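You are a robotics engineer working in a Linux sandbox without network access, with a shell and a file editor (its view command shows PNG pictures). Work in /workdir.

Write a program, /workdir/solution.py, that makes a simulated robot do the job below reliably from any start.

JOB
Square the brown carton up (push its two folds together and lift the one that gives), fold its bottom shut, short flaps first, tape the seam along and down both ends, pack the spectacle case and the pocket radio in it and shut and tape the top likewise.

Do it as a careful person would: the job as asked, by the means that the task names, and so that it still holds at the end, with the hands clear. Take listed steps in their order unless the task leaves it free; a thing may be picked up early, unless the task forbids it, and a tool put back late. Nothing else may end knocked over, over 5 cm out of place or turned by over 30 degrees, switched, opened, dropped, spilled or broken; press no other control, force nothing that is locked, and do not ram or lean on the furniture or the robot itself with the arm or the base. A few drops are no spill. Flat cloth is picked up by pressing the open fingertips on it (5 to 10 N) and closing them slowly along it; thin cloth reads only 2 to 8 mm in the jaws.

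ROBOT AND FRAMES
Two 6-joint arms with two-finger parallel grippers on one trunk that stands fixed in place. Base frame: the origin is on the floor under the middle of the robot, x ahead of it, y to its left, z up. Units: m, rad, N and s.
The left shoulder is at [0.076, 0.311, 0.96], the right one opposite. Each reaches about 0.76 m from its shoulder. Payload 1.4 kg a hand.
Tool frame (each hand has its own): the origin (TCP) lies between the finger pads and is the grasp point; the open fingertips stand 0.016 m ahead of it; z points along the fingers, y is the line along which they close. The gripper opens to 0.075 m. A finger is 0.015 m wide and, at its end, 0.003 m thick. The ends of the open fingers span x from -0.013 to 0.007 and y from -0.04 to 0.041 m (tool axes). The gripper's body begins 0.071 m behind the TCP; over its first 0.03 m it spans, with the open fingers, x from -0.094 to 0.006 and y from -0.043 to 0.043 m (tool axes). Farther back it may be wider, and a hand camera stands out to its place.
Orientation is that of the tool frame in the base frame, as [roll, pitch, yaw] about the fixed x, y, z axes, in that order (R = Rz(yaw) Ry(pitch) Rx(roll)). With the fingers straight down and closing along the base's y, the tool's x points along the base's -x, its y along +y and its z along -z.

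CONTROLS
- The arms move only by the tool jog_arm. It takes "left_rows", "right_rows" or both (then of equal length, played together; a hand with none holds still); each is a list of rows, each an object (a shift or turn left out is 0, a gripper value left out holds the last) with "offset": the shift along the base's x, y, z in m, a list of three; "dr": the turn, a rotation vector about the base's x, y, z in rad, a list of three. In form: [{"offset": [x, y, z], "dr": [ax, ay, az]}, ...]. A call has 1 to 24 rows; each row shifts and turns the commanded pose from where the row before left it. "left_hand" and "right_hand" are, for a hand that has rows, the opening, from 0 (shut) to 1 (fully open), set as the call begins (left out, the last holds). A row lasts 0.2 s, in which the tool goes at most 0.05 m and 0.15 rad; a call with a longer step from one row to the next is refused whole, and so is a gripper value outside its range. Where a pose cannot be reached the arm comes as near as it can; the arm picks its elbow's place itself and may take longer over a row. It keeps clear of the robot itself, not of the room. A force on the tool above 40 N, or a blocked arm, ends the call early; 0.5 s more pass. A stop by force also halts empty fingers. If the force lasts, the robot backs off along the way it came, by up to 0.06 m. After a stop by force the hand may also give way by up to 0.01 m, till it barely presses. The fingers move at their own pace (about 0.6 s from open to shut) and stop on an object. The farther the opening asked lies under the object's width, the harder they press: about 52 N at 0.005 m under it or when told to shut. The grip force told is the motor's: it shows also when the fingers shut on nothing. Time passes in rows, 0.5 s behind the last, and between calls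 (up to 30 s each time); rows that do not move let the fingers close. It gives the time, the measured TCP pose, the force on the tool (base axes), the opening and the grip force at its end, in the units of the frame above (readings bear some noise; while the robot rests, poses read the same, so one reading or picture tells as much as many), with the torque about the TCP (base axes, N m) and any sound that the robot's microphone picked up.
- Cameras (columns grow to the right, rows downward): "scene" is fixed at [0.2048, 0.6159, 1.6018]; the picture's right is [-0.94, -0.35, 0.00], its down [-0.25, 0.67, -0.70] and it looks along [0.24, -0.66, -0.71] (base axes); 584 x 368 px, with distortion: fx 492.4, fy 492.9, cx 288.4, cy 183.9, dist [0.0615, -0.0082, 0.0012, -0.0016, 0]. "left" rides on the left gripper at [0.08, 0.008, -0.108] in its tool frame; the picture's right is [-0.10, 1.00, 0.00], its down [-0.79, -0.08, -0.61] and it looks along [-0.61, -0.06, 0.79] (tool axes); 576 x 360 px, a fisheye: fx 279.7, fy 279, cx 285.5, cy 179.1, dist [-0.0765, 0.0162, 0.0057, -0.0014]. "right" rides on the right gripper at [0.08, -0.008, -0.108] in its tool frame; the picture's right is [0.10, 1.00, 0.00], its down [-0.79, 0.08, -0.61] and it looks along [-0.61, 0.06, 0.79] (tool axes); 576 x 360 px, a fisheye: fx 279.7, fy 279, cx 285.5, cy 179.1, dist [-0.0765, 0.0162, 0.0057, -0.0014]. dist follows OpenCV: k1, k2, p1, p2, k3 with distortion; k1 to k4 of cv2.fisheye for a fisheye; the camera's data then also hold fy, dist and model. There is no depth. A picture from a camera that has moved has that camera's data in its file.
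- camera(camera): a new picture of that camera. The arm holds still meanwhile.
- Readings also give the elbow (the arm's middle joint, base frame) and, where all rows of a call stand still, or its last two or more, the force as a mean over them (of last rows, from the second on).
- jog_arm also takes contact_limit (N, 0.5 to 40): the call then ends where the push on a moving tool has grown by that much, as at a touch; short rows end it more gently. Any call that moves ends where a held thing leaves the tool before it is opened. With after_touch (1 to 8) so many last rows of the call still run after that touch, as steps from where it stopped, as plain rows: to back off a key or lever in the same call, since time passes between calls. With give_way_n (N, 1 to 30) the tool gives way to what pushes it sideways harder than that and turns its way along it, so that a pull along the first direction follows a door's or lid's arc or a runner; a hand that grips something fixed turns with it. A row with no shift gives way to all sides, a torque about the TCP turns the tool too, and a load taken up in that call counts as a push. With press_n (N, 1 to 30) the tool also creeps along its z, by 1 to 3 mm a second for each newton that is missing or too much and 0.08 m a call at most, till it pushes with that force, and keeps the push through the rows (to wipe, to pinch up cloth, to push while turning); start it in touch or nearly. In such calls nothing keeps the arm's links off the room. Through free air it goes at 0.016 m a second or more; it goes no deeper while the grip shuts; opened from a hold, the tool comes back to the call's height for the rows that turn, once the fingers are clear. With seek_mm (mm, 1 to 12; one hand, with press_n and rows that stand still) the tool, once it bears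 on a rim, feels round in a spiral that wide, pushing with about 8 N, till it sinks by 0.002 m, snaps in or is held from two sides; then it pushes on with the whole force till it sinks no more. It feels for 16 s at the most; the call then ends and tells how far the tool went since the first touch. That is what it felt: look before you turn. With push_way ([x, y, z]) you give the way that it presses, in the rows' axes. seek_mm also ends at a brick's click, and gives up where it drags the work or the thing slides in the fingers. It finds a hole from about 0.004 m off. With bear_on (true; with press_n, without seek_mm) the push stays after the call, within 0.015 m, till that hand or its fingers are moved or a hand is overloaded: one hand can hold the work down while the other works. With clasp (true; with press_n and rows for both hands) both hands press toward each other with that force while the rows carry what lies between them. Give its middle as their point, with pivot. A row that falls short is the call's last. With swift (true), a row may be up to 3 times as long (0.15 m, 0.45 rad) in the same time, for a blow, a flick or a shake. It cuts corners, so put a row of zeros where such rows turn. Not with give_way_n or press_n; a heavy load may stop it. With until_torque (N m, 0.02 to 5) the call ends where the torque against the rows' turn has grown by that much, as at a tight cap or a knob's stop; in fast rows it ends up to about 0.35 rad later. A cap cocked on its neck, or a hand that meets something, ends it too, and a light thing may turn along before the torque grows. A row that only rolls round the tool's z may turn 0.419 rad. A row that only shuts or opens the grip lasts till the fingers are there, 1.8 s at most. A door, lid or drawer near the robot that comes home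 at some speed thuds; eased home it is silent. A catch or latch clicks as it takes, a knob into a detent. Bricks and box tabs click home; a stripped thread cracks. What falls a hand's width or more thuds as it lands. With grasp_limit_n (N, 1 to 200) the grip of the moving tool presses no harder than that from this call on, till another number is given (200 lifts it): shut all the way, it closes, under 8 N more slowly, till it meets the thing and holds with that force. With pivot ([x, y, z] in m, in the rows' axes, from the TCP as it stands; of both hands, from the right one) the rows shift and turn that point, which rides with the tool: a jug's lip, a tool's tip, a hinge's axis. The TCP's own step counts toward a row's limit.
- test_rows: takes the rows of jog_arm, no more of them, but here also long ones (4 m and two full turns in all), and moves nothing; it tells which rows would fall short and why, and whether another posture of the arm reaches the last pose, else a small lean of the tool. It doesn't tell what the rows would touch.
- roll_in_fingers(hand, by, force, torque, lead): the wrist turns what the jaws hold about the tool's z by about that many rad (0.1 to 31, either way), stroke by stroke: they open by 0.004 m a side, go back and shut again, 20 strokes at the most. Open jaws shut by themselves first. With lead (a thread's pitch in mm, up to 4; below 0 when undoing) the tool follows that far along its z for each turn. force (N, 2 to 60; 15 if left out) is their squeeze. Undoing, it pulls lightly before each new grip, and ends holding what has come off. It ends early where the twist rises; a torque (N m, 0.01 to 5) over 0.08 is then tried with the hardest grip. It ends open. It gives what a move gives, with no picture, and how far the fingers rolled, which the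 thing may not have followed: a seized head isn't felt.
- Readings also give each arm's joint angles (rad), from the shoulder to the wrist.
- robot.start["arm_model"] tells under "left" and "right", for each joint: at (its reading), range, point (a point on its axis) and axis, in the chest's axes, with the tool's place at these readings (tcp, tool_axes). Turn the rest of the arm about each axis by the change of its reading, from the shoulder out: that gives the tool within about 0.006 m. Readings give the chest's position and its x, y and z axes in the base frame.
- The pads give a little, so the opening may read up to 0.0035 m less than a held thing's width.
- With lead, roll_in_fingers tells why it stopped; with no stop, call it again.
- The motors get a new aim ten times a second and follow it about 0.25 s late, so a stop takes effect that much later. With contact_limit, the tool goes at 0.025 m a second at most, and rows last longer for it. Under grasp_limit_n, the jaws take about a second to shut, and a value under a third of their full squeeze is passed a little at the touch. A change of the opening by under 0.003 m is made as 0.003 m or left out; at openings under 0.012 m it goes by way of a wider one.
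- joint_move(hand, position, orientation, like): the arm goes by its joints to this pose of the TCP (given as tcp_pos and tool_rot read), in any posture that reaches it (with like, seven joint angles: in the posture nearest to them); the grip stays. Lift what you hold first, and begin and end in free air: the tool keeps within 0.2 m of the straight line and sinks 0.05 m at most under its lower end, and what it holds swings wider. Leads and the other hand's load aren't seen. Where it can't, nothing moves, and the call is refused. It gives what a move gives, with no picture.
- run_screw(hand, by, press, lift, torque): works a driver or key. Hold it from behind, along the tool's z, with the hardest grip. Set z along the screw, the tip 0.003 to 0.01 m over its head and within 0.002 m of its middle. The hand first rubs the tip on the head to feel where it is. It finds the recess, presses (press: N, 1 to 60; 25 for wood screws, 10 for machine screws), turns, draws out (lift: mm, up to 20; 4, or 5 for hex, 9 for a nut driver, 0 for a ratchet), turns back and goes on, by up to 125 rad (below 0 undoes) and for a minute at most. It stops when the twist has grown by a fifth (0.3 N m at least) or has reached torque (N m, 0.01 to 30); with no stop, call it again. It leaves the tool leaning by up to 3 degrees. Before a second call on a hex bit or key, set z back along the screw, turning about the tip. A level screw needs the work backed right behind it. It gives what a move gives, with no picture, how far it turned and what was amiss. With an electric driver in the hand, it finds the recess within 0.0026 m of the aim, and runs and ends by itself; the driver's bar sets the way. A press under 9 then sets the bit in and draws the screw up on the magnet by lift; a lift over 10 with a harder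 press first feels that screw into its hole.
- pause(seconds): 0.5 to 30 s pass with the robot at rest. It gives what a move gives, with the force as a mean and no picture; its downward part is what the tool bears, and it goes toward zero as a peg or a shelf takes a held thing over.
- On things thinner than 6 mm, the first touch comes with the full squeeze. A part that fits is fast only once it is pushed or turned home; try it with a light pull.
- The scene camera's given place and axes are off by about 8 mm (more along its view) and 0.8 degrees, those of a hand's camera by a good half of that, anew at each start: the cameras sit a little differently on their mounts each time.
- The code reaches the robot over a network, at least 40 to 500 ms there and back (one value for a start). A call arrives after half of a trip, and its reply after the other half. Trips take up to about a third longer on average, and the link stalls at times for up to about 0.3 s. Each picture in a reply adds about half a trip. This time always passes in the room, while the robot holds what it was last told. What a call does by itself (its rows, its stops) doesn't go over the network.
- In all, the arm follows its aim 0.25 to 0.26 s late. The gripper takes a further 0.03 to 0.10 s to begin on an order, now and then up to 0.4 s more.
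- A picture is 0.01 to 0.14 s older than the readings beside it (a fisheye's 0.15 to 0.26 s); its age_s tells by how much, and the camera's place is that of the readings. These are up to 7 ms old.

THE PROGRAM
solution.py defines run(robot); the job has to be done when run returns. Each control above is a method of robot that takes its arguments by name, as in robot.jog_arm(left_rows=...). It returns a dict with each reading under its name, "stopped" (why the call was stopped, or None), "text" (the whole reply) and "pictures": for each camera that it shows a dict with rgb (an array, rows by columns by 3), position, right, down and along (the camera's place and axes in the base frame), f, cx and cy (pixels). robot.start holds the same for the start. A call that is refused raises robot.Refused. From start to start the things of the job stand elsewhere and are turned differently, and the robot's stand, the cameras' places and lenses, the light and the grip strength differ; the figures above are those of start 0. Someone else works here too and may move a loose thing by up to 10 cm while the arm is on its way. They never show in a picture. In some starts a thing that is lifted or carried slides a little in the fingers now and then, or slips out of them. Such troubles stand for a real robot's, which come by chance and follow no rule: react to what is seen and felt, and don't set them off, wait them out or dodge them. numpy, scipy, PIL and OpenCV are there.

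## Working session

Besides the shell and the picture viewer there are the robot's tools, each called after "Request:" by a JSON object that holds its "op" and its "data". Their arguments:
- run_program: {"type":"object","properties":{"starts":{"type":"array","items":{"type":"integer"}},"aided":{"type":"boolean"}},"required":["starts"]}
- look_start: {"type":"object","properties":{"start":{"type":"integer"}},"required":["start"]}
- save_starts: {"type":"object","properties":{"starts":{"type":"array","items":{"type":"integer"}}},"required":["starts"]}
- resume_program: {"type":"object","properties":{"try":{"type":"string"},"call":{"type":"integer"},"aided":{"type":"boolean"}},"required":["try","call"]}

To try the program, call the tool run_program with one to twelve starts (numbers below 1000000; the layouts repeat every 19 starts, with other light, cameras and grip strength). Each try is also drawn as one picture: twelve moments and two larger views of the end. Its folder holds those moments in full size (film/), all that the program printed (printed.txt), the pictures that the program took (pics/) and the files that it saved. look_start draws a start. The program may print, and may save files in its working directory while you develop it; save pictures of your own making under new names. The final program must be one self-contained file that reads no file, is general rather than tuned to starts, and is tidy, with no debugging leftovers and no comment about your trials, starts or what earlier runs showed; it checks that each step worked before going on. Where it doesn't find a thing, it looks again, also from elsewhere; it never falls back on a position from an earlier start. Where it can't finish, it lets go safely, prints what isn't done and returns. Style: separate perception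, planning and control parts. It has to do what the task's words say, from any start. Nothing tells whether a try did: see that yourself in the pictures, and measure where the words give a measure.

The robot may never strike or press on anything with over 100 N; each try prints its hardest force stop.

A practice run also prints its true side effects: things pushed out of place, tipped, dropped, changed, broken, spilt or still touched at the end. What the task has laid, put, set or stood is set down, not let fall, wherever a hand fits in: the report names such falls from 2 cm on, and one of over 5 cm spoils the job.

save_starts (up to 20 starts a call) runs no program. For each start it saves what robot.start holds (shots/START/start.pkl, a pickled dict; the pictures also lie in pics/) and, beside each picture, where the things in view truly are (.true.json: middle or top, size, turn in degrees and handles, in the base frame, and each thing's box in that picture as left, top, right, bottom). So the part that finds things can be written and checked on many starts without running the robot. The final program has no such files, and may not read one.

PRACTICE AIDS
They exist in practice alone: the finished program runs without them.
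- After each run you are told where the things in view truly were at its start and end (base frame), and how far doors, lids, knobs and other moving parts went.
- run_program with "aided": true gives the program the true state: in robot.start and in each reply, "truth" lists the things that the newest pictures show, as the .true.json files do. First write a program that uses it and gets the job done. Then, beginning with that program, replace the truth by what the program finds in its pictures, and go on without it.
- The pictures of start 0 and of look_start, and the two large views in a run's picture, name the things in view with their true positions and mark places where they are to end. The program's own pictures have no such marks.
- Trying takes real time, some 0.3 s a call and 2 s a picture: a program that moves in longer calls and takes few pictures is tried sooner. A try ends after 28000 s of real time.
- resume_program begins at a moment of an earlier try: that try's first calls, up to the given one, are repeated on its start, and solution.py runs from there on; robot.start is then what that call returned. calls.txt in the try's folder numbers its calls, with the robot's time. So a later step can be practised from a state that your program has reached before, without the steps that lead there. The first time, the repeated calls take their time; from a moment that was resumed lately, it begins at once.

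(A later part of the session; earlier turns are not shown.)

```bash
cd /workdir/dev; cat lib1.py
```

```text
import numpy as np, cv2, pickle, json
from scipy.spatial.transform import Rotation as Rot
np.set_printoptions(precision=4, suppress=True, linewidth=200)
UP = np.array([0, 0, 1.])
rad = np.radians
def unit(v):
    v = np.asarray(v, float); return v / np.linalg.norm(v)
def rotv(v): return Rot.from_rotvec(np.asarray(v, float)).as_matrix()
def logr(R): return Rot.from_matrix(R).as_rotvec()
def rx(a): c, s = np.cos(a), np.sin(a); return np.array([[1, 0, 0], [0, c, -s], [0, s, c]])
def ry(a): c, s = np.cos(a), np.sin(a); return np.array([[c, 0, s], [0, 1, 0], [-s, 0, c]])
def rz(a): c, s = np.cos(a), np.sin(a); return np.array([[c, -s, 0], [s, c, 0], [0, 0, 1]])
def head(deg): return np.array([np.cos(rad(deg)), np.sin(rad(deg)), 0])
def frame(z, x=None, y=None):
    z = unit(z)
    if x is not None:
        x = unit(np.asarray(x, float) - z * np.dot(z, x)); y = np.cross(z, x)
    else:
        y = unit(np.asarray(y, float) - z * np.dot(z, y)); x = np.cross(y, z)
    return np.column_stack([x, y, z])
def tool(yaw=0, tilt=0, roll=0):
    return rz(rad(yaw)) @ ry(-rad(tilt)) @ rz(rad(roll)) @ np.diag([-1., 1, -1])
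def tipped(p, R, d=0.016): return np.asarray(p, float) - d * R[:, 2], R

class Arm:
    """joints: yaw, three pitches, wrist yaw, roll (all zero = upper arm up, rest straight ahead)"""
    LO = np.array([-2.58, -1.536, -1.536, -1.536, -1.536, -2.06]); HI = np.array([2.58, 2.06, 1.483, 1.536, 1.536, 2.06])
    KP = np.array([80, 80, 80, 10, 10, 10.])
    R0 = np.array([[0, 0, 1], [0, 1, 0], [-1, 0, 0.]]); TCP = np.array([0.044, 0, 0.1663])
    L1, FORE, L3 = 0.264, np.array([0.245, 0, 0.06]), 0.074
    def __init__(s, side): s.base = np.array([0.06, 0.3 * side, 0.96])
    def chain(s, q):
        Z = rz(q[0]); p1 = s.base + Z[:, 0] * 0.02
        p2 = p1 + (Z @ ry(q[1]))[:, 2] * s.L1
        p3 = p2 + Z @ ry(q[1] + q[2]) @ s.FORE
        R4 = Z @ ry(q[1] + q[2] + q[3]); w = p3 + R4[:, 0] * s.L3
        R = R4 @ rz(q[4]) @ rx(q[5]) @ s.R0
        return w + R @ s.TCP, R, np.array([s.base, p1, p2, p3, w, w]), np.array([UP, Z[:, 1], Z[:, 1], Z[:, 1], R4[:, 2], R[:, 2]])
    def ik(s, p, R):
        w = p - R @ s.TCP - s.base; a = np.arctan2(w[1], w[0])
        M = rz(-a) @ R @ s.R0.T
        th = np.arctan2(-M[2, 0], M[0, 0])
        r, z = np.hypot(w[0], w[1]) - 0.02 - s.L3 * np.cos(th), w[2] + s.L3 * np.sin(th)
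        L2 = np.hypot(s.FORE[0], s.FORE[2]); d = np.hypot(r, z)
        c = (d * d - s.L1 ** 2 - L2 ** 2) / (2 * s.L1 * L2); e = np.arccos(np.clip(c, -1, 1))
        q2 = np.arctan2(r, z) - np.arctan2(L2 * np.sin(e), s.L1 + L2 * np.cos(e))
        q3 = e - np.pi / 2 + np.arctan2(s.FORE[2], s.FORE[0])
        q = np.array([a, q2, q3, (th - q2 - q3 + np.pi) % (2 * np.pi) - np.pi, np.arcsin(np.clip(M[1, 0], -1, 1)), np.arctan2(-M[1, 2], M[1, 1])])
        return q, min((q - s.LO).min(), (s.HI - q).min(), (s.L1 + L2 - d) * 10)
    def loaded(s, pose, F, at=(0, 0, 0.016), T=(0, 0, 0)):
        q, _ = s.ik(*pose); p, R, P, A = s.chain(q)
        tau = np.cross(A, p + R @ np.asarray(at) - P) @ np.asarray(F, float) + A @ np.asarray(T, float)
        return s.chain(q + tau / s.KP)[:2]
ARM = {'left': Arm(1), 'right': Arm(-1)}

def project(c, P):
    P = np.atleast_2d(P) - np.asarray(c['position'])
    X = P @ np.column_stack([c['right'], c['down'], c['along']])
    k = c['dist']
    if c['model'] == 'fisheye':
        r = np.hypot(X[:, 0], X[:, 1]) + 1e-12; th = np.arctan2(r, X[:, 2]); t2 = th * th
        d = th * (1 + t2 * (k[0] + t2 * (k[1] + t2 * (k[2] + t2 * k[3])))) / r
        x, y = X[:, 0] * d, X[:, 1] * d
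    else:
        a, b = X[:, 0] / X[:, 2], X[:, 1] / X[:, 2]; r2 = a * a + b * b
        d = 1 + r2 * (k[0] + r2 * (k[1] + r2 * k[4]))
        x = a * d + 2 * k[2] * a * b + k[3] * (r2 + 2 * a * a); y = b * d + k[2] * (r2 + 2 * b * b) + 2 * k[3] * a * b
    return np.column_stack([c['f'] * x + c['cx'], c['fy'] * y + c['cy']])
def rays(c, uv):
    uv = np.atleast_2d(np.asarray(uv, float))
    K = np.array([[c['f'], 0, c['cx']], [0, c['fy'], c['cy']], [0, 0, 1.]])
    if c['model'] == 'fisheye': n = cv2.fisheye.undistortPoints(uv[:, None], K, np.array(c['dist'], float))[:, 0]
    else: n = cv2.undistortPoints(uv[:, None], K, np.array(c['dist'], float))[:, 0]
    d = np.column_stack([n, np.ones(len(n))]) @ np.array([c['right'], c['down'], c['along']])
    return d / np.linalg.norm(d, axis=1)[:, None]
def onplane(c, uv, z):
    d = rays(c, uv); p = np.asarray(c['position'])
    return p + d * ((z - p[2]) / d[:, 2])[:, None]
def topview(c, z, x0, x1, y0, y1, res=0.001):
    xs = np.arange(x1, x0, -res); ys = np.arange(y1, y0, -res)
    X, Y = np.meshgrid(xs, ys, indexing='ij')
    uv = project(c, np.column_stack([X.ravel(), Y.ravel(), np.full(X.size, z)])).astype(np.float32).reshape(*X.shape, 2)
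    return cv2.remap(np.ascontiguousarray(c['rgb']), uv[..., 0], uv[..., 1], cv2.INTER_LINEAR)

TABLE = 0.735
HANDS = ('left', 'right')
def between(a, b, t): return a[0] + (b[0] - a[0]) * t, rotv(logr(b[1] @ a[1].T) * t) @ a[1]
def rows_needed(a, b, step, turn): return max(np.linalg.norm(a[0] - b[0]) / step, np.linalg.norm(logr(a[1] @ b[1].T)) / turn)
class Bot:
    def __init__(s, robot):
        s.r = robot; s.truth = {}; s.last = None; s.note(robot.start)
        if s.last is None: s.note(robot.pause(seconds=0.5))
        s.cmd = {h: s.pose(h) for h in HANDS}
    def note(s, r):
        if 'left_tcp_pos' in r: s.last = r
        for t in r.get('truth', []) or []: s.truth[t['name']] = t
        for k in r:
            if 'sound' in k or 'hear' in k: print('SOUND', k, r[k])
    def pose(s, h): return np.array(s.last[h + '_tcp_pos']), Rot.from_euler('xyz', s.last[h + '_tool_rot']).as_matrix()
    def cam(s, name):
        r = s.r.camera(camera=name); s.note(r); return r['pictures'][name]
    def path(s, left=None, right=None, step=0.04, turn=0.12, **kw):
        T = {h: t for h, t in (('left', left), ('right', right)) if t is not None}
        N = len(next(iter(T.values()))); rows = {h: [] for h in T}; at = {h: s.cmd[h] for h in T}; worst = {h: 9 for h in T}
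        for i in range(N):
            n = max(1, int(np.ceil(max(rows_needed(at[h], T[h][i], step, turn) for h in T) - 1e-6)))
            for h in T:
                p, R = T[h][i]; worst[h] = min(worst[h], ARM[h].ik(p, R)[1])
                rows[h] += [{'offset': ((p - at[h][0]) / n).tolist(), 'dr': (logr(R @ at[h][1].T) / n).tolist()}] * n; at[h] = (p, R)
        if min(worst.values()) < 0.0: print('LOW MARGIN', {k: round(float(v), 2) for k, v in worst.items()})
        N = len(next(iter(rows.values())))
        for i in range(0, N, 24):
            r = s.r.jog_arm(**{h + '_rows': v[i:i + 24] for h, v in rows.items()}, **kw); s.note(r)
            short = [k + ': ' + str(r[k]) for k in r if 'out of reach' in k]
            if r['stopped'] or short:
                print('STOP', str(r['stopped'])[:90], str(short)[-110:])
                for h in T: s.cmd[h] = s.pose(h)
                return False
        s.cmd.update(at); return True
    def go(s, left=None, right=None, **kw):
        return s.path(left=left and [left], right=right and [right], **kw)
    def move(s, left=None, right=None, step=0.04, turn=0.12, **kw):
        T = {h: t for h, t in (('left', left), ('right', right)) if t is not None}; Q = {}; n = 1
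        for h, t in T.items():
            q0 = ARM[h].ik(*s.cmd[h])[0]; q1, m = ARM[h].ik(*t); Q[h] = (q0, q1)
            S = [ARM[h].chain(q0 + (q1 - q0) * t)[:2] for t in np.linspace(0, 1, 11)]
            n = max(n, int(np.ceil(10.3 * max(rows_needed(a, c, step, turn) for a, c in zip(S, S[1:])))))
        return s.path(**{h: [ARM[h].chain(a + (c - a) * t)[:2] for t in np.linspace(0, 1, n + 1)[1:]] for h, (a, c) in Q.items()}, step=step, turn=turn, **kw)
    def grip(s, n=4, **kw):
        return s.path(**{h: [s.cmd[h]] * n for h in HANDS if h + '_hand' in kw}, **kw)
    def show(s, tag='', hands=HANDS):
        for h in hands:
            p, R = s.pose(h)
            print(tag, h, 'p', p, 'err', (1000 * (p - s.cmd[h][0])).round(0), np.degrees(logr(R @ s.cmd[h][1].T)).round(0), 'F', s.last[h + '_force'], 'gap', s.last[h + '_finger_gap'])
    def look(s, h, campos, target, up=(0, 0, -1)):
        sg = 1 if h == 'right' else -1
        Ct = frame([-0.61, 0.06 * sg, 0.79], x=[0.10 * sg, 1, 0])
        R = frame(np.array(target, float) - campos, y=-np.array(up, float)) @ Ct.T
        return np.array(campos) - R @ np.array([0.08, -0.008 * sg, -0.108]), R
def tell(b, tag='', cams=('scene',)):
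    seen = {}
    for c in cams:
        r = b.r.camera(camera=c); b.note(r)
        for t in r.get('truth', []): seen[t['name']] = t
    o = [f"[{tag}] t={b.last['time']:.0f}"]
    c = seen.get('brown carton')
    if c: o.append(f"c={c['centre']} yaw={c['yaw']} tilt={c['tilt']}")
    for n, t in seen.items():
        if 'now' in t: (abs(t['now']) > 1.5 and n.split()[-2:] not in (['right', 'wall'], ['back', 'wall']) or 'wall' in n and 'brown carton left wall' not in seen) and o.append(''.join(w[0] if w != 'back' else 'k' for w in n.split()[2:]) + f"={t['now']:.0f}")
    print(' '.join(o), 'F', b.last['left_force'], b.last['right_force'])
    return seen
def L(pose, F, **k): return ARM['left'].loaded(pose, F, **k)
def Rr(pose, F, **k): return ARM['right'].loaded(pose, F, **k)
def gunframe(s, al):
    al = rad(al); x = np.cos(al) * s - np.sin(al) * UP; z = np.cross(s, UP)
    return np.column_stack([x, np.cross(z, x), z])
def gunpose(roller, s, al, beta=20, gx=-0.075, gz=-0.008):
    G = gunframe(s, al); return roller + G @ np.array([gx - 0.141, 0.032, gz]), G @ tool(0, beta, 180)
def loadpic(f):
    c = json.load(open(f[:-4] + '.json')); c['rgb'] = cv2.imread(f[:-4] + '.png')[..., ::-1].copy(); return c
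def hand_spheres(gap):
    S = []
    for z, xs, y, r in ((0.0, (-0.022, 0.003), 0.002, 0.003), (-0.02, (-0.043, -0.02, 0.002), 0.005, 0.005), (-0.04, (-0.065, -0.035, 0.0), 0.009, 0.008), (-0.058, (-0.083, -0.045, -0.007), 0.015, 0.014)):
        S += [(x, s * (gap / 2 + y), z, r) for x in xs for s in (-1, 1)]
    S += [(x, y, -0.085, 0.016) for x in (-0.08, -0.045, -0.008) for y in (-0.033, 0, 0.033)]
    S += [(-0.044, 0, z, 0.034) for z in (-0.12, -0.15, -0.18)]
    S += [(0.09, 0, -0.118, 0.018), (0.03, 0, -0.12, 0.008), (0.06, 0, -0.12, 0.008)]
    return np.array(S)
def ikv(arm, p, R):
    """batch: returns q, margin, link spheres"""
    W = p - R @ arm.TCP; w = W - arm.base; a = np.arctan2(w[..., 1], w[..., 0]); ca, sa = np.cos(a), np.sin(a)
    T = R @ arm.R0.T; M0 = ca[..., None] * T[..., 0, :] + sa[..., None] * T[..., 1, :]; M1 = ca[..., None] * T[..., 1, :] - sa[..., None] * T[..., 0, :]
    th = np.arctan2(-T[..., 2, 0], M0[..., 0])
    r, z = np.hypot(w[..., 0], w[..., 1]) - 0.02 - arm.L3 * np.cos(th), w[..., 2] + arm.L3 * np.sin(th)
    L2 = np.hypot(arm.FORE[0], arm.FORE[2]); d = np.hypot(r, z)
    e = np.arccos(np.clip((d * d - arm.L1 ** 2 - L2 ** 2) / (2 * arm.L1 * L2), -1, 1))
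    q2 = np.arctan2(r, z) - np.arctan2(L2 * np.sin(e), arm.L1 + L2 * np.cos(e)); q3 = e - np.pi / 2 + np.arctan2(arm.FORE[2], arm.FORE[0])
    q = np.stack([a, q2, q3, (th - q2 - q3 + np.pi) % (2 * np.pi) - np.pi, np.arcsin(np.clip(M1[..., 0], -1, 1)), np.arctan2(-M1[..., 2], M1[..., 1])], -1)
    m = np.minimum(np.minimum(q - arm.LO, arm.HI - q).min(-1), (arm.L1 + L2 - d) * 10)
    def at(r, z): return arm.base + np.stack([(r + 0.02) * ca, (r + 0.02) * sa, z], -1)
    el, wr = at(arm.L1 * np.sin(q2), arm.L1 * np.cos(q2)), at(r, z)
    top = W + 0.055 * np.stack([np.sin(th) * ca, np.sin(th) * sa, np.cos(th)], -1)
    return q, m, np.stack([top, wr, wr * 0.67 + el * 0.33, wr * 0.33 + el * 0.67, el], -2)
LINK_R = np.array([0.036, 0.04, 0.04, 0.045, 0.05])
def body(h, p, R, gap):
    S = hand_spheres(gap); q, m, links = ikv(ARM[h], p, R)
    return m, np.concatenate([p[..., None, :] + np.einsum('...ij,kj->...ki', R, S[:, :3]), links], -2), np.r_[S[:, 3], LINK_R]
def box_dist(P, box):
    c, G, hs = box; d = np.abs((P - c) @ G) - hs
    return np.linalg.norm(np.maximum(d, 0), axis=-1) + np.minimum(d.max(-1), 0)
def clearance(P, rr, boxes):
    d = (P[..., 2] - TABLE - rr).min(-1)
    for bx in boxes: d = np.minimum(d, (box_dist(P, bx) - rr).min(-1))
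    return d
HL, HW, HH, FLAP, CARD = 0.11, 0.075, 0.0456, 0.076, 0.0033
def flap_box(c, G, out, ang, sgn=1):
    """flap over the wall whose outward normal is out (carton axes); ang in degrees inward"""
    out = np.asarray(out, float); short = out[0] != 0; along = np.cross(UP, out); a = rad(ang)
    d = sgn * UP * np.cos(a) - out * np.sin(a); hinge = out * ((HL if short else HW) + CARD / 2) + sgn * UP * (HH - 0.004 * short)
    return c + G @ (hinge + d * FLAP / 2), G @ np.column_stack([along, d, np.cross(along, d)]), np.array([(HW if short else HL) - 0.003, FLAP / 2, CARD / 2])
OUT = {'L': (-1, 0, 0), 'R': (1, 0, 0), 'N': (0, -1, 0), 'F': (0, 1, 0)}
def carton_boxes(c, G, ang):
    B = [(c + G @ (np.array(o) * [HL, HW, 0]), G, np.array([CARD if o[0] else HL, CARD if o[1] else HW, HH])) for o in OUT.values()]
    return B + [flap_box(c, G, OUT[k], ang.get(k, 0)) for k in OUT]
CAND = np.array([tool(y, t, r) for y in range(-180, 180, 15) for t in range(10, 81, 10) for r in range(-180, 180, 30)])
def choose(h, tips, boxes, gap=0, cand=CAND, want=0.02):
    m = np.full(len(cand), 9.); cl = np.full(len(cand), 9.); keep = np.arange(len(cand))
    for P, bx in zip(tips, boxes):
        R = cand[keep]; mm, X, rr = body(h, P - 0.016 * R[:, :, 2], R, gap); m[keep] = np.minimum(m[keep], mm)
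        ok = mm > 0.05; keep = keep[ok]
        d = np.min([box_dist(X[ok], x) for x in bx] + [X[ok][..., 2] - TABLE], 0) - rr
        depth = np.r_[0.016 - hand_spheres(gap)[:, 2], np.ones(5)]
        cl[keep] = np.minimum(cl[keep], (d / np.minimum(want, 0.25 * depth)).min(-1))
    sc = np.minimum(m[keep] / 0.4, cl[keep]); k = keep[np.argmax(sc)]
    print('choose', h, 'margin %.2f clear %.2f' % (m[k], cl[k]), 'z', cand[k][:, 2].round(2), 'x', cand[k][:, 0].round(2))
    return cand[k]
def tube_boxes(A, u, a):
    f = np.cross(UP, u); d = np.cos(rad(a)) * u + np.sin(rad(a)) * UP; G = np.column_stack([u, f, UP]); H = np.column_stack([d, f, np.cross(d, f)]); A = A + CARD * UP
    return [(A + 0.15 * d + 0.11 * u, G, np.array([0.11, 0.122, CARD])), (A + 0.075 * d, H, np.array([0.075, 0.118, CARD])), (A + 0.22 * u + 0.075 * d, H, np.array([0.075, 0.118, CARD]))]
def wall_angle(S): return [180 - t['now'] if 'back' in n else t['now'] for n, t in S.items() if n.endswith('wall')][0]
```

```bash
cd /workdir/dev; cat lib2.py plan.py lib3.py lib4.py
```

```text
def flat(b):
    c = b.truth['brown carton']; C = np.array(c['centre']); C[2] = TABLE; u = head(c['yaw']); return C - 0.11 * u, c['yaw']
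def sweep(b, at, AA, **kw):
    P = [at(a) for a in AA]; return b.path([p[0] for p in P], [p[1] for p in P], **kw)
def pinch(c, psi, th, thh, chi=50, off=-0.02, depth=0.026):
    u = head(psi); f = np.cross(UP, u)
    def gn(t): return np.cos(t) * f - np.sin(t) * UP, np.sin(t) * f + np.cos(t) * UP
    g, n = gn(rad(th)); g2, n2 = gn(rad(thh))
    return c + 0.0766 * n - 0.0456 * g - (0.076 - depth) * g2 + off * u, frame(np.cos(rad(chi)) * g2 + np.sin(rad(chi)) * u, y=n2)
def where(b, tag='', cams=('scene',)):
    S = tell(b, tag, cams); W = {n.split()[2]: np.array(t['centre']) for n, t in S.items() if n.endswith('wall')}
    if 'brown carton' in S: W['front'] = np.array(S['brown carton']['centre'])
    print('   ', {k: v.round(3).tolist() for k, v in W.items()})
    return S
def roll_over(b, c0, psi0, c1, psi1, far=0.122):
    p, R = pinch(c0, psi0, 0, 0)[0], pinch(c0, psi0, 0, 15)[1]; d = unit(R[:, 2] * [1, 1, 0])
    u = head(psi0); G = np.column_stack([u, UP, np.cross(u, UP)])
    travel(b, 'left', (p - 0.06 * np.cross(UP, u), R), [(c0, G, np.array([0.115, 0.08, 0.122]))] + things(b), gap=0.064); where(b, 'before'); b.go(left=(p, R), step=0.015); where(b, 'in', ('scene', 'left'))
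    b.grip(6, left_hand=0); b.show('grip', ['left']); where(b, 'grip', ('scene', 'left'))
    def at(t):
        th = 90 * t; s = min(1, t / 0.65); psi = psi0 + (psi1 - psi0) * min(1, t * 2.5); f = np.cross(UP, head(psi))
        e0 = c0 + far * np.cross(UP, head(psi0)); e1 = c1 - 0.078 * f; e = e0 + (e1 - e0) * s; e[2] = TABLE + np.interp(t, [0, 0.15, 0.6, 0.75, 1], [0, 0.025, 0.025, 0.005, 0])
        c = e + f * (0.078 * np.sin(rad(th)) - far * np.cos(rad(th))) + UP * (0.078 * np.cos(rad(th)) + far * np.sin(rad(th)))
        return L(pinch(c, psi, th, th + np.interp(t, [0, 0.2, 0.6, 0.85, 1], [15, 5, 12, 12, 0])), 1.0 * UP * (t < 0.8))
    for k in range(4):
        b.path(left=[at(t) for t in np.linspace(k / 4, k / 4 + 0.25, 9)[1:]], step=0.02); 
    b.show('end', ['left']); b.grip(4, left_hand=0.5); p, R = b.cmd['left']; b.go(left=(p - 0.04 * R[:, 2] + 0.03 * UP, R), step=0.02); where(b, 'set')
def fkv(arm, Q):
    def rot(a, i, j):
        M = np.zeros(a.shape + (3, 3)); M[..., 3 - i - j, 3 - i - j] = 1
        M[..., i, i] = M[..., j, j] = np.cos(a); M[..., j, i] = np.sin(a); M[..., i, j] = -M[..., j, i]; return M
    Z = rot(Q[..., 0], 0, 1); R2, R3, R4 = (Z @ rot(Q[..., 1:k].sum(-1), 2, 0) for k in (2, 3, 4))
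    el = arm.base + Z[..., 0] * 0.02 + R2[..., 2] * arm.L1; wr = el + R3 @ arm.FORE; w = wr + R4[..., 0] * arm.L3
    R = R4 @ rot(Q[..., 4], 0, 1) @ rot(Q[..., 5], 1, 2) @ arm.R0
    return w + R @ arm.TCP, R, np.stack([w + 0.055 * R4[..., 2], wr, wr * 0.67 + el * 0.33, wr * 0.33 + el * 0.67, el], -2)
def spheres(h, Q, S):
    p, R, links = fkv(ARM[h], Q)
    return np.concatenate([p[..., None, :] + S[:, :3] @ np.swapaxes(R, -1, -2), links], -2), np.r_[S[:, 3], LINK_R]
def box(lo, hi): return (np.add(lo, hi) / 2, np.eye(3), np.subtract(hi, lo) / 2)
TRUNK = [box((-0.3, -0.42, 0), (0.15, 0.42, 0.89))]
def room(h, Q, S, boxes, other=None):
    X, r = spheres(h, Q, S); d = X[..., 2] - TABLE
    for bx in boxes: d = np.minimum(d, box_dist(X, bx))
    d[..., :-2] = np.minimum(d[..., :-2], box_dist(X[..., :-2, :], TRUNK[0]))
    if other is not None:
        Y, ro = other; D = np.sqrt(np.maximum((X * X).sum(-1)[..., None] - 2 * X @ Y.T + (Y * Y).sum(-1), 0)) - ro
        d = np.minimum(d, D.min(-1) - 0.01)
    return (d - r).min(-1)
def route(h, q0, q1, S, boxes, other, want=0.03):
    rng = np.random.default_rng(0); T = np.linspace(0, 1, 17)[:, None]; W = np.array([0.45, 0.45, 0.35, 0.2, 0.2, 0.08])
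    c0, c1 = room(h, np.array([q0, q1]), S, boxes, other)
    def ok(Q):
        need = np.minimum(want, np.minimum(c0 - 0.002 + 0.15 * np.linalg.norm((Q - q0) * W, axis=-1), c1 - 0.002 + 0.15 * np.linalg.norm((Q - q1) * W, axis=-1)))
        return room(h, Q, S, boxes, other) >= need
    def leg(a, V): return ok(a[..., None, :] + (V - a)[..., None, :] * T).all(-1)
    if leg(q0, q1): return [q1]
    A, B = [], []
    for spread in (0.25, 0.4, 0.6, 0.6, 0.8, 0.8):
        V = np.clip(q0 + (q1 - q0) * rng.random((250, 1)) + spread * rng.normal(size=(250, 6)) * [0.6, 0.8, 0.8, 1, 1, 1], Arm.LO + 0.1, Arm.HI - 0.1)
        V = V[ok(V) & (V[:, 2] > -1.0) & (ikv(ARM[h], *fkv(ARM[h], V)[:2])[1] > 0.05)]; a, b = leg(q0, V), leg(q1, V)
        def far(a, b): return np.linalg.norm((a - b) * W, axis=-1)
        if (a & b).any(): U = V[a & b]; return [U[np.argmin(far(U, q0) + far(U, q1))], q1]
        A += list(V[a]); B += list(V[b])
        if A and B:
            a, b = np.array(A), np.array(B); cost = far(a, q0)[:, None] + far(a[:, None], b) + far(b, q1)
            i, j = np.unravel_index(np.argsort(cost, axis=None)[:150], cost.shape); good = leg(a[i], b[j])
            if good.any(): k = np.argmax(good); return [a[i[k]], b[j[k]], q1]
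    return None
def travel(b, h, pose, boxes, gap=None, held=None, **kw):
    o = 'left' if h == 'right' else 'right'; g = max(b.last[h + '_finger_gap'], gap or 0); S = hand_spheres(g)
    if held is not None: S = np.vstack([S, held])
    q0 = ARM[h].ik(*b.cmd[h])[0]; q1, m = ARM[h].ik(*pose)
    way = route(h, q0, q1, S, boxes, spheres(o, ARM[o].ik(*b.pose(o))[0], hand_spheres(b.last[o + '_finger_gap'])))
    if way is None: print('NO ROUTE', h); way = [q1]
    P = []
    for q in way:
        p, R, _ = fkv(ARM[h], q0 + (q - q0) * np.linspace(0, 1, 11)[:, None])
        n = max(1, int(np.ceil(10.3 * max(rows_needed((p[i], R[i]), (p[i + 1], R[i + 1]), 0.04, 0.13) for i in range(10)))))
        P += list(zip(*fkv(ARM[h], q0 + (q - q0) * np.linspace(0, 1, n + 1)[1:, None])[:2])); q0 = q
    if gap is not None: kw[h + '_hand'] = gap / 0.075
    return b.path(**{h: P}, step=0.048, turn=0.148, **kw)
def things(b):
    B = []
    for n in ('spectacle case', 'pocket radio', 'red tape gun', 'lost property tray', 'carton leaflet'):
        t = b.truth.get(n)
        if t and 'centre' in t: B.append((np.array(t['centre']), rz(rad(t['yaw'])), np.array(t['size']) / 2))
    return B
def upright(b):
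    T = b.truth; l, r = (np.array(T[f'brown carton {k} wall']['centre']) for k in ('left', 'right')); u = unit((r - l) * [1, 1, 0])
    return (l + r) / 2, np.column_stack([u, np.cross(UP, u), UP])
def flap_point(c, G, k, ang, r=0.056, side=0, lift=0):
    out = np.array(OUT[k], float); short = out[0] != 0; a = rad(ang); d = UP * np.cos(a) - out * np.sin(a); n = out * np.cos(a) + UP * np.sin(a)
    return c + G @ (out * (HL if short else HW) + UP * (HH - 0.004 * short) + d * r + n * (CARD + lift) + side * np.array([not short, short, 0])), G @ n
def tipat(P, R): return P - R @ np.array([-0.003, 0, 0.016]), R
def rotvs(V): return Rot.from_rotvec(V.reshape(-1, 3)).as_matrix().reshape(V.shape + (3,))
def cem(score, x0, sigma, n=120, rounds=10, seed=0):
    rng = np.random.default_rng(seed); mu, sg = np.array(x0, float), np.array(sigma, float); best = (-9e9, mu)
    for _ in range(rounds):
        X = mu + sg * rng.normal(size=(n, len(mu))); X[0] = best[1]; s = score(X); k = np.argsort(-s)[:n // 8]
        best = (s[k[0]], X[k[0]]); mu, sg = X[k].mean(0), 0.7 * X[k].std(0) + 0.3 * sg
    return best
def fit(h, P, R, boxes, gap=0, want=0.02, tip=(-0.003, 0, 0.016)):
    """P (K,3), R (N,K,3,3): per key, joint margin and clearance scores"""
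    m, X, rr = body(h, P - R @ np.array(tip), R, gap); depth = np.r_[0.016 - hand_spheres(gap)[:, 2], np.ones(5)]
    d = np.stack([np.min([box_dist(X[:, k], x) for x in bx] + [X[:, k, :, 2] - TABLE, box_dist(X[:, k], TRUNK[0]) + np.r_[np.zeros(len(rr) - 2), 1, 1]], 0) for k, bx in enumerate(boxes)], 1)
    return m, ((d - rr) / np.minimum(want, 0.25 * depth)).min(-1)
def choose2(h, P, boxes, gap=0, cand=CAND, tip=(-0.003, 0, 0.016), cost=0.15):
    P = np.array(P); K = len(P); T = np.linspace(-1, 1, K)[:, None]
    ok = np.min([ikv(ARM[h], p - cand @ np.array(tip), cand)[1] for p in P], 0) > -0.1; C = cand[ok]
    m, c = fit(h, P, np.repeat(C[:, None], K, 1), boxes, gap, tip=tip); s = np.minimum(m / 0.35, c); s = s.min(1) + s.mean(1); out = []
    for _ in range(3):
        R0 = C[np.argmax(s)]; s[np.einsum('nij,ij->n', C, R0) > 2.2] = -9
        def make(X): return rotvs(X[:, None, 3:] * T) @ rotvs(X[:, None, :3]) @ R0
        def score(X):
            m, c = fit(h, P, make(X), boxes, gap, tip=tip); v = np.minimum(np.minimum(m / 0.35, c), 1.2)
            return v.min(1) + 0.1 * v.mean(1) - cost * np.linalg.norm(X[:, 3:], axis=1)
        v, x = cem(score, np.zeros(6), [0.2] * 3 + [0.12] * 3, n=64, rounds=8); out.append((v, x, R0))
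    v, x, R0 = max(out, key=lambda o: o[0])
    def R(t): return rotv(x[3:] * (2 * np.clip(t, 0, 1) - 1)) @ rotv(x[:3]) @ R0
    m, c = fit(h, P, np.array([[R(t) for t in np.linspace(0, 1, K)]]), boxes, gap, tip=tip)
    print('choose', h, 'margin', m[0].round(2), 'clear', c[0].round(1), 'z', R(0)[:, 2].round(2), R(1)[:, 2].round(2), 'x', R(0)[:, 0].round(2), R(1)[:, 0].round(2))
    return R
def track(b, at, AA, per=3, gain=0.8, bias=None, say=None, **kw):
    """at(a) -> {hand: (pose, force)}; integral action in joint space between calls"""
    bias = bias or {h: np.zeros(6) for h in HANDS}
    for a0, a1 in zip(AA, AA[1:]):
        P = {}
        for a in np.linspace(a0, a1, per + 1)[1:]:
            for h, (pose, F) in at(a).items():
                P.setdefault(h, []).append(ARM[h].chain(ARM[h].ik(*ARM[h].loaded(pose, F))[0] + bias[h])[:2])
        ok = b.path(**P, step=0.02, **kw); o = []
        for h, (pose, F) in at(a1).items():
            m = b.pose(h); e = ARM[h].ik(*pose)[0] - ARM[h].ik(*m)[0]
            bias[h] = np.clip(bias[h] + gain * e, -np.array([4, 4, 4, 10, 10, 10]) / 100, np.array([4, 4, 4, 10, 10, 10]) / 100)
            o += [h[0], (1000 * (m[0] + 0.016 * m[1][:, 2] - pose[0] - 0.016 * pose[1][:, 2])).round(0), b.last[h + '_force']]
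        VERB and print('  a=%.2f' % a1, *o)
        if say and a1 in say: tell(b, '%.2f' % a1)
        if not ok: return None
    return bias
VERB = False
GUN = np.array([(x, -0.018, z, 0.014) for x in (-0.143, -0.11, -0.075, -0.04) for z in (-0.012, 0.012)] + [(0.036 + 0.028 * np.cos(a), 0.009 + 0.028 * np.sin(a), 0, 0.031) for a in np.arange(6) * np.pi / 3]
               + [(x, y, z, 0.013) for x, y in ((0.141, -0.05), (0.118, -0.03), (0.095, -0.02)) for z in (-0.017, 0.017)])
BETA, GRIP = 20, np.array([-0.075, -0.018, -0.008]); ROLLER = np.array([0.141, -0.05, 0])
def in_tool(P): return (np.asarray(P) - GRIP) @ tool(0, BETA, 180)
def held(): return np.column_stack([in_tool(GUN[:, :3]), GUN[:, 3]])
def gun_truth(b):
    g = b.truth['red tape gun']; G = rz(rad(g['yaw'])); return np.array(g['centre']) + G @ GRIP, G
def fetch_gun(b, obst, hd=70):
    H, G = gun_truth(b); R = G @ tool(0, 20)
    travel(b, 'right', (H + 0.09 * UP, R), obst + things(b), gap=0.055); b.go(right=(H, R), step=0.02); b.grip(right_hand=0)
    R2 = tool(hd, 20)
    b.go(right=(H + 0.015 * UP, R), step=0.008); b.go(right=(H + 0.015 * UP, R2)); b.go(right=(H, R2), step=0.008); b.grip(right_hand=0.7)
    b.go(right=(H + 0.08 * UP, R2), step=0.02); tell(b, 'turned', ('scene', 'right')); H, G = gun_truth(b); R3 = G @ tool(0, BETA, 180)
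    b.move(right=(H + 0.08 * UP, R3)); b.go(right=(H, R3), step=0.02); b.grip(right_hand=0); b.show('grasp', ['right'])
    b.go(right=(H + 0.12 * UP, R3), step=0.02)
def gun_at(roller, s, al, F=np.zeros(3)):
    G = gunframe(s, al); com = roller + G @ (np.array([0.01, 0, 0]) - ROLLER); W = 5 * UP
    return (roller + G @ (GRIP - ROLLER), G @ tool(0, BETA, 180)), W + F, np.cross(com - roller, W), in_tool(ROLLER)
def gun_check(b, s, tag=''):
    p, R = b.pose('right'); g = b.truth['red tape gun']; c, H = np.array(g['centre']), np.array(g['handles'][0])
    G = R @ tool(0, BETA, 180).T; d0 = G @ [0.094, 0.018, 0]; d1 = c - H; G = rotv(np.cross(unit(d0), unit(d1))) @ G; B = np.column_stack([s, np.cross(UP, s), UP])
    print('   gun', tag, 'read roller', (p + R @ in_tool(ROLLER)).round(3), 'true-read', (1000 * (c + G @ ROLLER - p - R @ in_tool(ROLLER)) @ B).round(0), 'handle', (1000 * (H - p - R @ in_tool([-0.094, -0.018, 0])) @ B).round(0), g['yaw'], g['tilt'])
def track(b, at, AA, per=3, gain=0.8, bias=None, say=None, **kw):
    """at(a) -> {hand: (pose, force[, torque, point])}; integral action in joint space between calls"""
    bias = bias if bias is not None else {}; lim = np.array([4, 4, 4, 10, 10, 10]) / 100
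    for a0, a1 in zip(AA, AA[1:]):
        P = {}
        for a in np.linspace(a0, a1, per + 1)[1:]:
            for h, (pose, F, *more) in at(a).items():
                T, pt = more or (np.zeros(3), (0, 0, 0.016))
                P.setdefault(h, []).append(ARM[h].chain(ARM[h].ik(*ARM[h].loaded(pose, F, pt, T))[0] + bias.setdefault(h, np.zeros(6)))[:2])
        ok = b.path(**P, step=0.02, **kw); o = []
        for h, (pose, F, *more) in at(a1).items():
            m = b.pose(h); e = ARM[h].ik(*pose)[0] - ARM[h].ik(*m)[0]; pt = np.array(more[1] if more else (0, 0, 0.016))
            bias[h] = np.clip(bias[h] + gain * e, -lim, lim)
            o += [h[0], (1000 * (m[0] + m[1] @ pt - pose[0] - pose[1] @ pt)).round(0), b.last[h + '_force']]
        VERB and print('  a=%.2f' % a1, *o)
        if say and a1 in say: tell(b, '%.2f' % a1)
        if not ok: return None
    return bias
def seam(top, s, t, low=0.045, r=0.012, L=0.1133):
    """roller centre and outward normal at arc length t from the start"""
    q = np.pi / 2 * r; a = rad(np.interp(t, [low, low + q, low + q + 2 * L, low + 2 * q + 2 * L], [0, 90, 90, 180])); n = np.cos(a) * s + np.sin(a) * UP
    return top + s * (L - np.clip(t - low - q, 0, 2 * L)) + UP * (min(t - low, 0) - max(t - low - 2 * q - 2 * L, 0)) + r * n, n
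class Gun:
    def __init__(s, b, u): s.b, s.u, s.bias, s.shift = b, u, np.zeros(6), np.zeros(3)
    def roller(s): p, R = s.b.pose('right'); return p + R @ in_tool(ROLLER)
    def step(s, pts, feel=None, left=None):
        """pts: (roller, alpha, force); along feel the place is taken from the reading"""
        A = ARM['right']; P = []
        for p, al, F in pts:
            pose, F, T, pt = gun_at(p + s.shift, s.u, al, F); P.append(A.chain(A.ik(*A.loaded(pose, F, pt, T))[0] + s.bias)[:2])
        ok = s.b.path(right=P, left=left, step=0.02); e = s.roller() - p - s.shift
        if feel is not None: pose = (pose[0] + feel * (e @ feel), pose[1]); s.shift = s.shift + feel * np.clip(e @ feel, -0.008, 0.008)
        s.bias = np.clip(s.bias + 0.7 * (A.ik(*pose)[0] - A.ik(*s.b.pose('right'))[0]), -np.array([4, 4, 4, 10, 10, 10]) / 100, np.array([4, 4, 4, 10, 10, 10]) / 100)
        B = np.column_stack([s.u, np.cross(UP, s.u), UP])
        VERB and print('  al %.0f e' % al, (1000 * e @ B).round(0), 'shift', (1000 * s.shift @ B).round(0), 'F', ((s.b.last['right_force'] + 5 * UP) @ B).round(0), 'FL', (s.b.last['left_force'] @ B).round(0))
        return ok
NONE = np.zeros(3); TIPPT = np.array([-0.003, 0, 0.016]); BIAS_LIM = np.array([4, 4, 4, 10, 10, 10]) / 100
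class Aim:
    def __init__(s, p, R, F=NONE, at=TIPPT): s.p, s.R, s.F, s.at = np.asarray(p, float), R, F, np.asarray(at, float)
    def pose(s, d=NONE): return s.p + d - s.R @ s.at, s.R
class Servo:
    def __init__(s, b): s.b = b; s.bias = {h: np.zeros(6) for h in HANDS}; s.load = {}; s.aim = {}
    def command(s, h, a):
        A = ARM[h]; F, T = a.F, NONE
        if h in s.load: W, com = s.load[h]; F = F + W * UP; T = np.cross(a.R @ (com - a.at), W * UP)
        return A.chain(A.ik(*A.loaded(a.pose(), F, a.at, T))[0] + s.bias[h])[:2]
    def point(s, h, at=TIPPT): p, R = s.b.pose(h); return p + R @ at
    def send(s, step=0.02, kw={}, **aims):
        s.ok = s.b.path(**{h: [s.command(h, a) for a in A] for h, A in aims.items()}, step=step, **kw)
        s.aim.update({h: A[-1] for h, A in aims.items()})
        return {h: s.point(h, A[-1].at) - A[-1].p for h, A in aims.items()}
    def learn(s, h, d=NONE, gain=0.7):
        A = ARM[h]; s.bias[h] = np.clip(s.bias[h] + gain * (A.ik(*s.aim[h].pose(d))[0] - A.ik(*s.b.pose(h))[0]), -BIAS_LIM, BIAS_LIM)
    def to(s, step=0.02, kw={}, **aims):
        e = s.send(step, kw, **aims)
        for h in aims: s.learn(h)
        return e
def hull(c, G, up=0.122, down=0.122): return (c + (up - down) / 2 * UP, G, np.array([0.1133, 0.0783, (up + down) / 2]))
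def slide(b, c0, psi0, c1, psi1, F=3):
    def at(t): return c0 + (c1 - c0) * t, rz(rad(psi0 + (psi1 - psi0) * t))
    SG = {'left': -1, 'right': 1}; T = np.linspace(0, 1, 3); R = {}; S = Servo(b)
    for h in HANDS: R[h] = choose2(h, [at(t)[0] + SG[h] * 0.118 * at(t)[1][:, 0] for t in T], [[hull(*at(t))] + things(b) for t in T], cost=0.05)
    def aim(h, t, half, F=0): c, G = at(t); return Aim(c + SG[h] * half * G[:, 0], R[h](t), -SG[h] * F * G[:, 0])
    for h in HANDS: travel(b, h, aim(h, 0, 0.15).pose(), [hull(*at(0))] + things(b), gap=0)
    for half in (0.135, 0.122): S.to(**{h: [aim(h, 0, half)] * 2 for h in HANDS})
    half = 0.116; n = int(np.ceil(max(np.linalg.norm(c1 - c0) / 0.03, abs(psi1 - psi0) / 10))); T = [0, 0, 0] + list(np.linspace(0, 1, n + 1)[1:]) + [1]
    for t0, t1 in zip(T, T[1:]):
        e = S.send(**{h: [aim(h, t, half, F) for t in np.linspace(t0, t1, 4)[1:]] for h in HANDS}); u = at(t1)[1][:, 0]; d = (e['right'] - e['left']) @ u / 2; half += d
        for h in HANDS: S.learn(h, SG[h] * d * u)
        VERB and print('  slide half %.4f' % half, *[(1000 * e[h] @ at(t1)[1]).round(0) for h in HANDS])
    S.send(**{h: [aim(h, 1, half + d) for d in (0, 0.015, 0.035)] for h in HANDS})
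```

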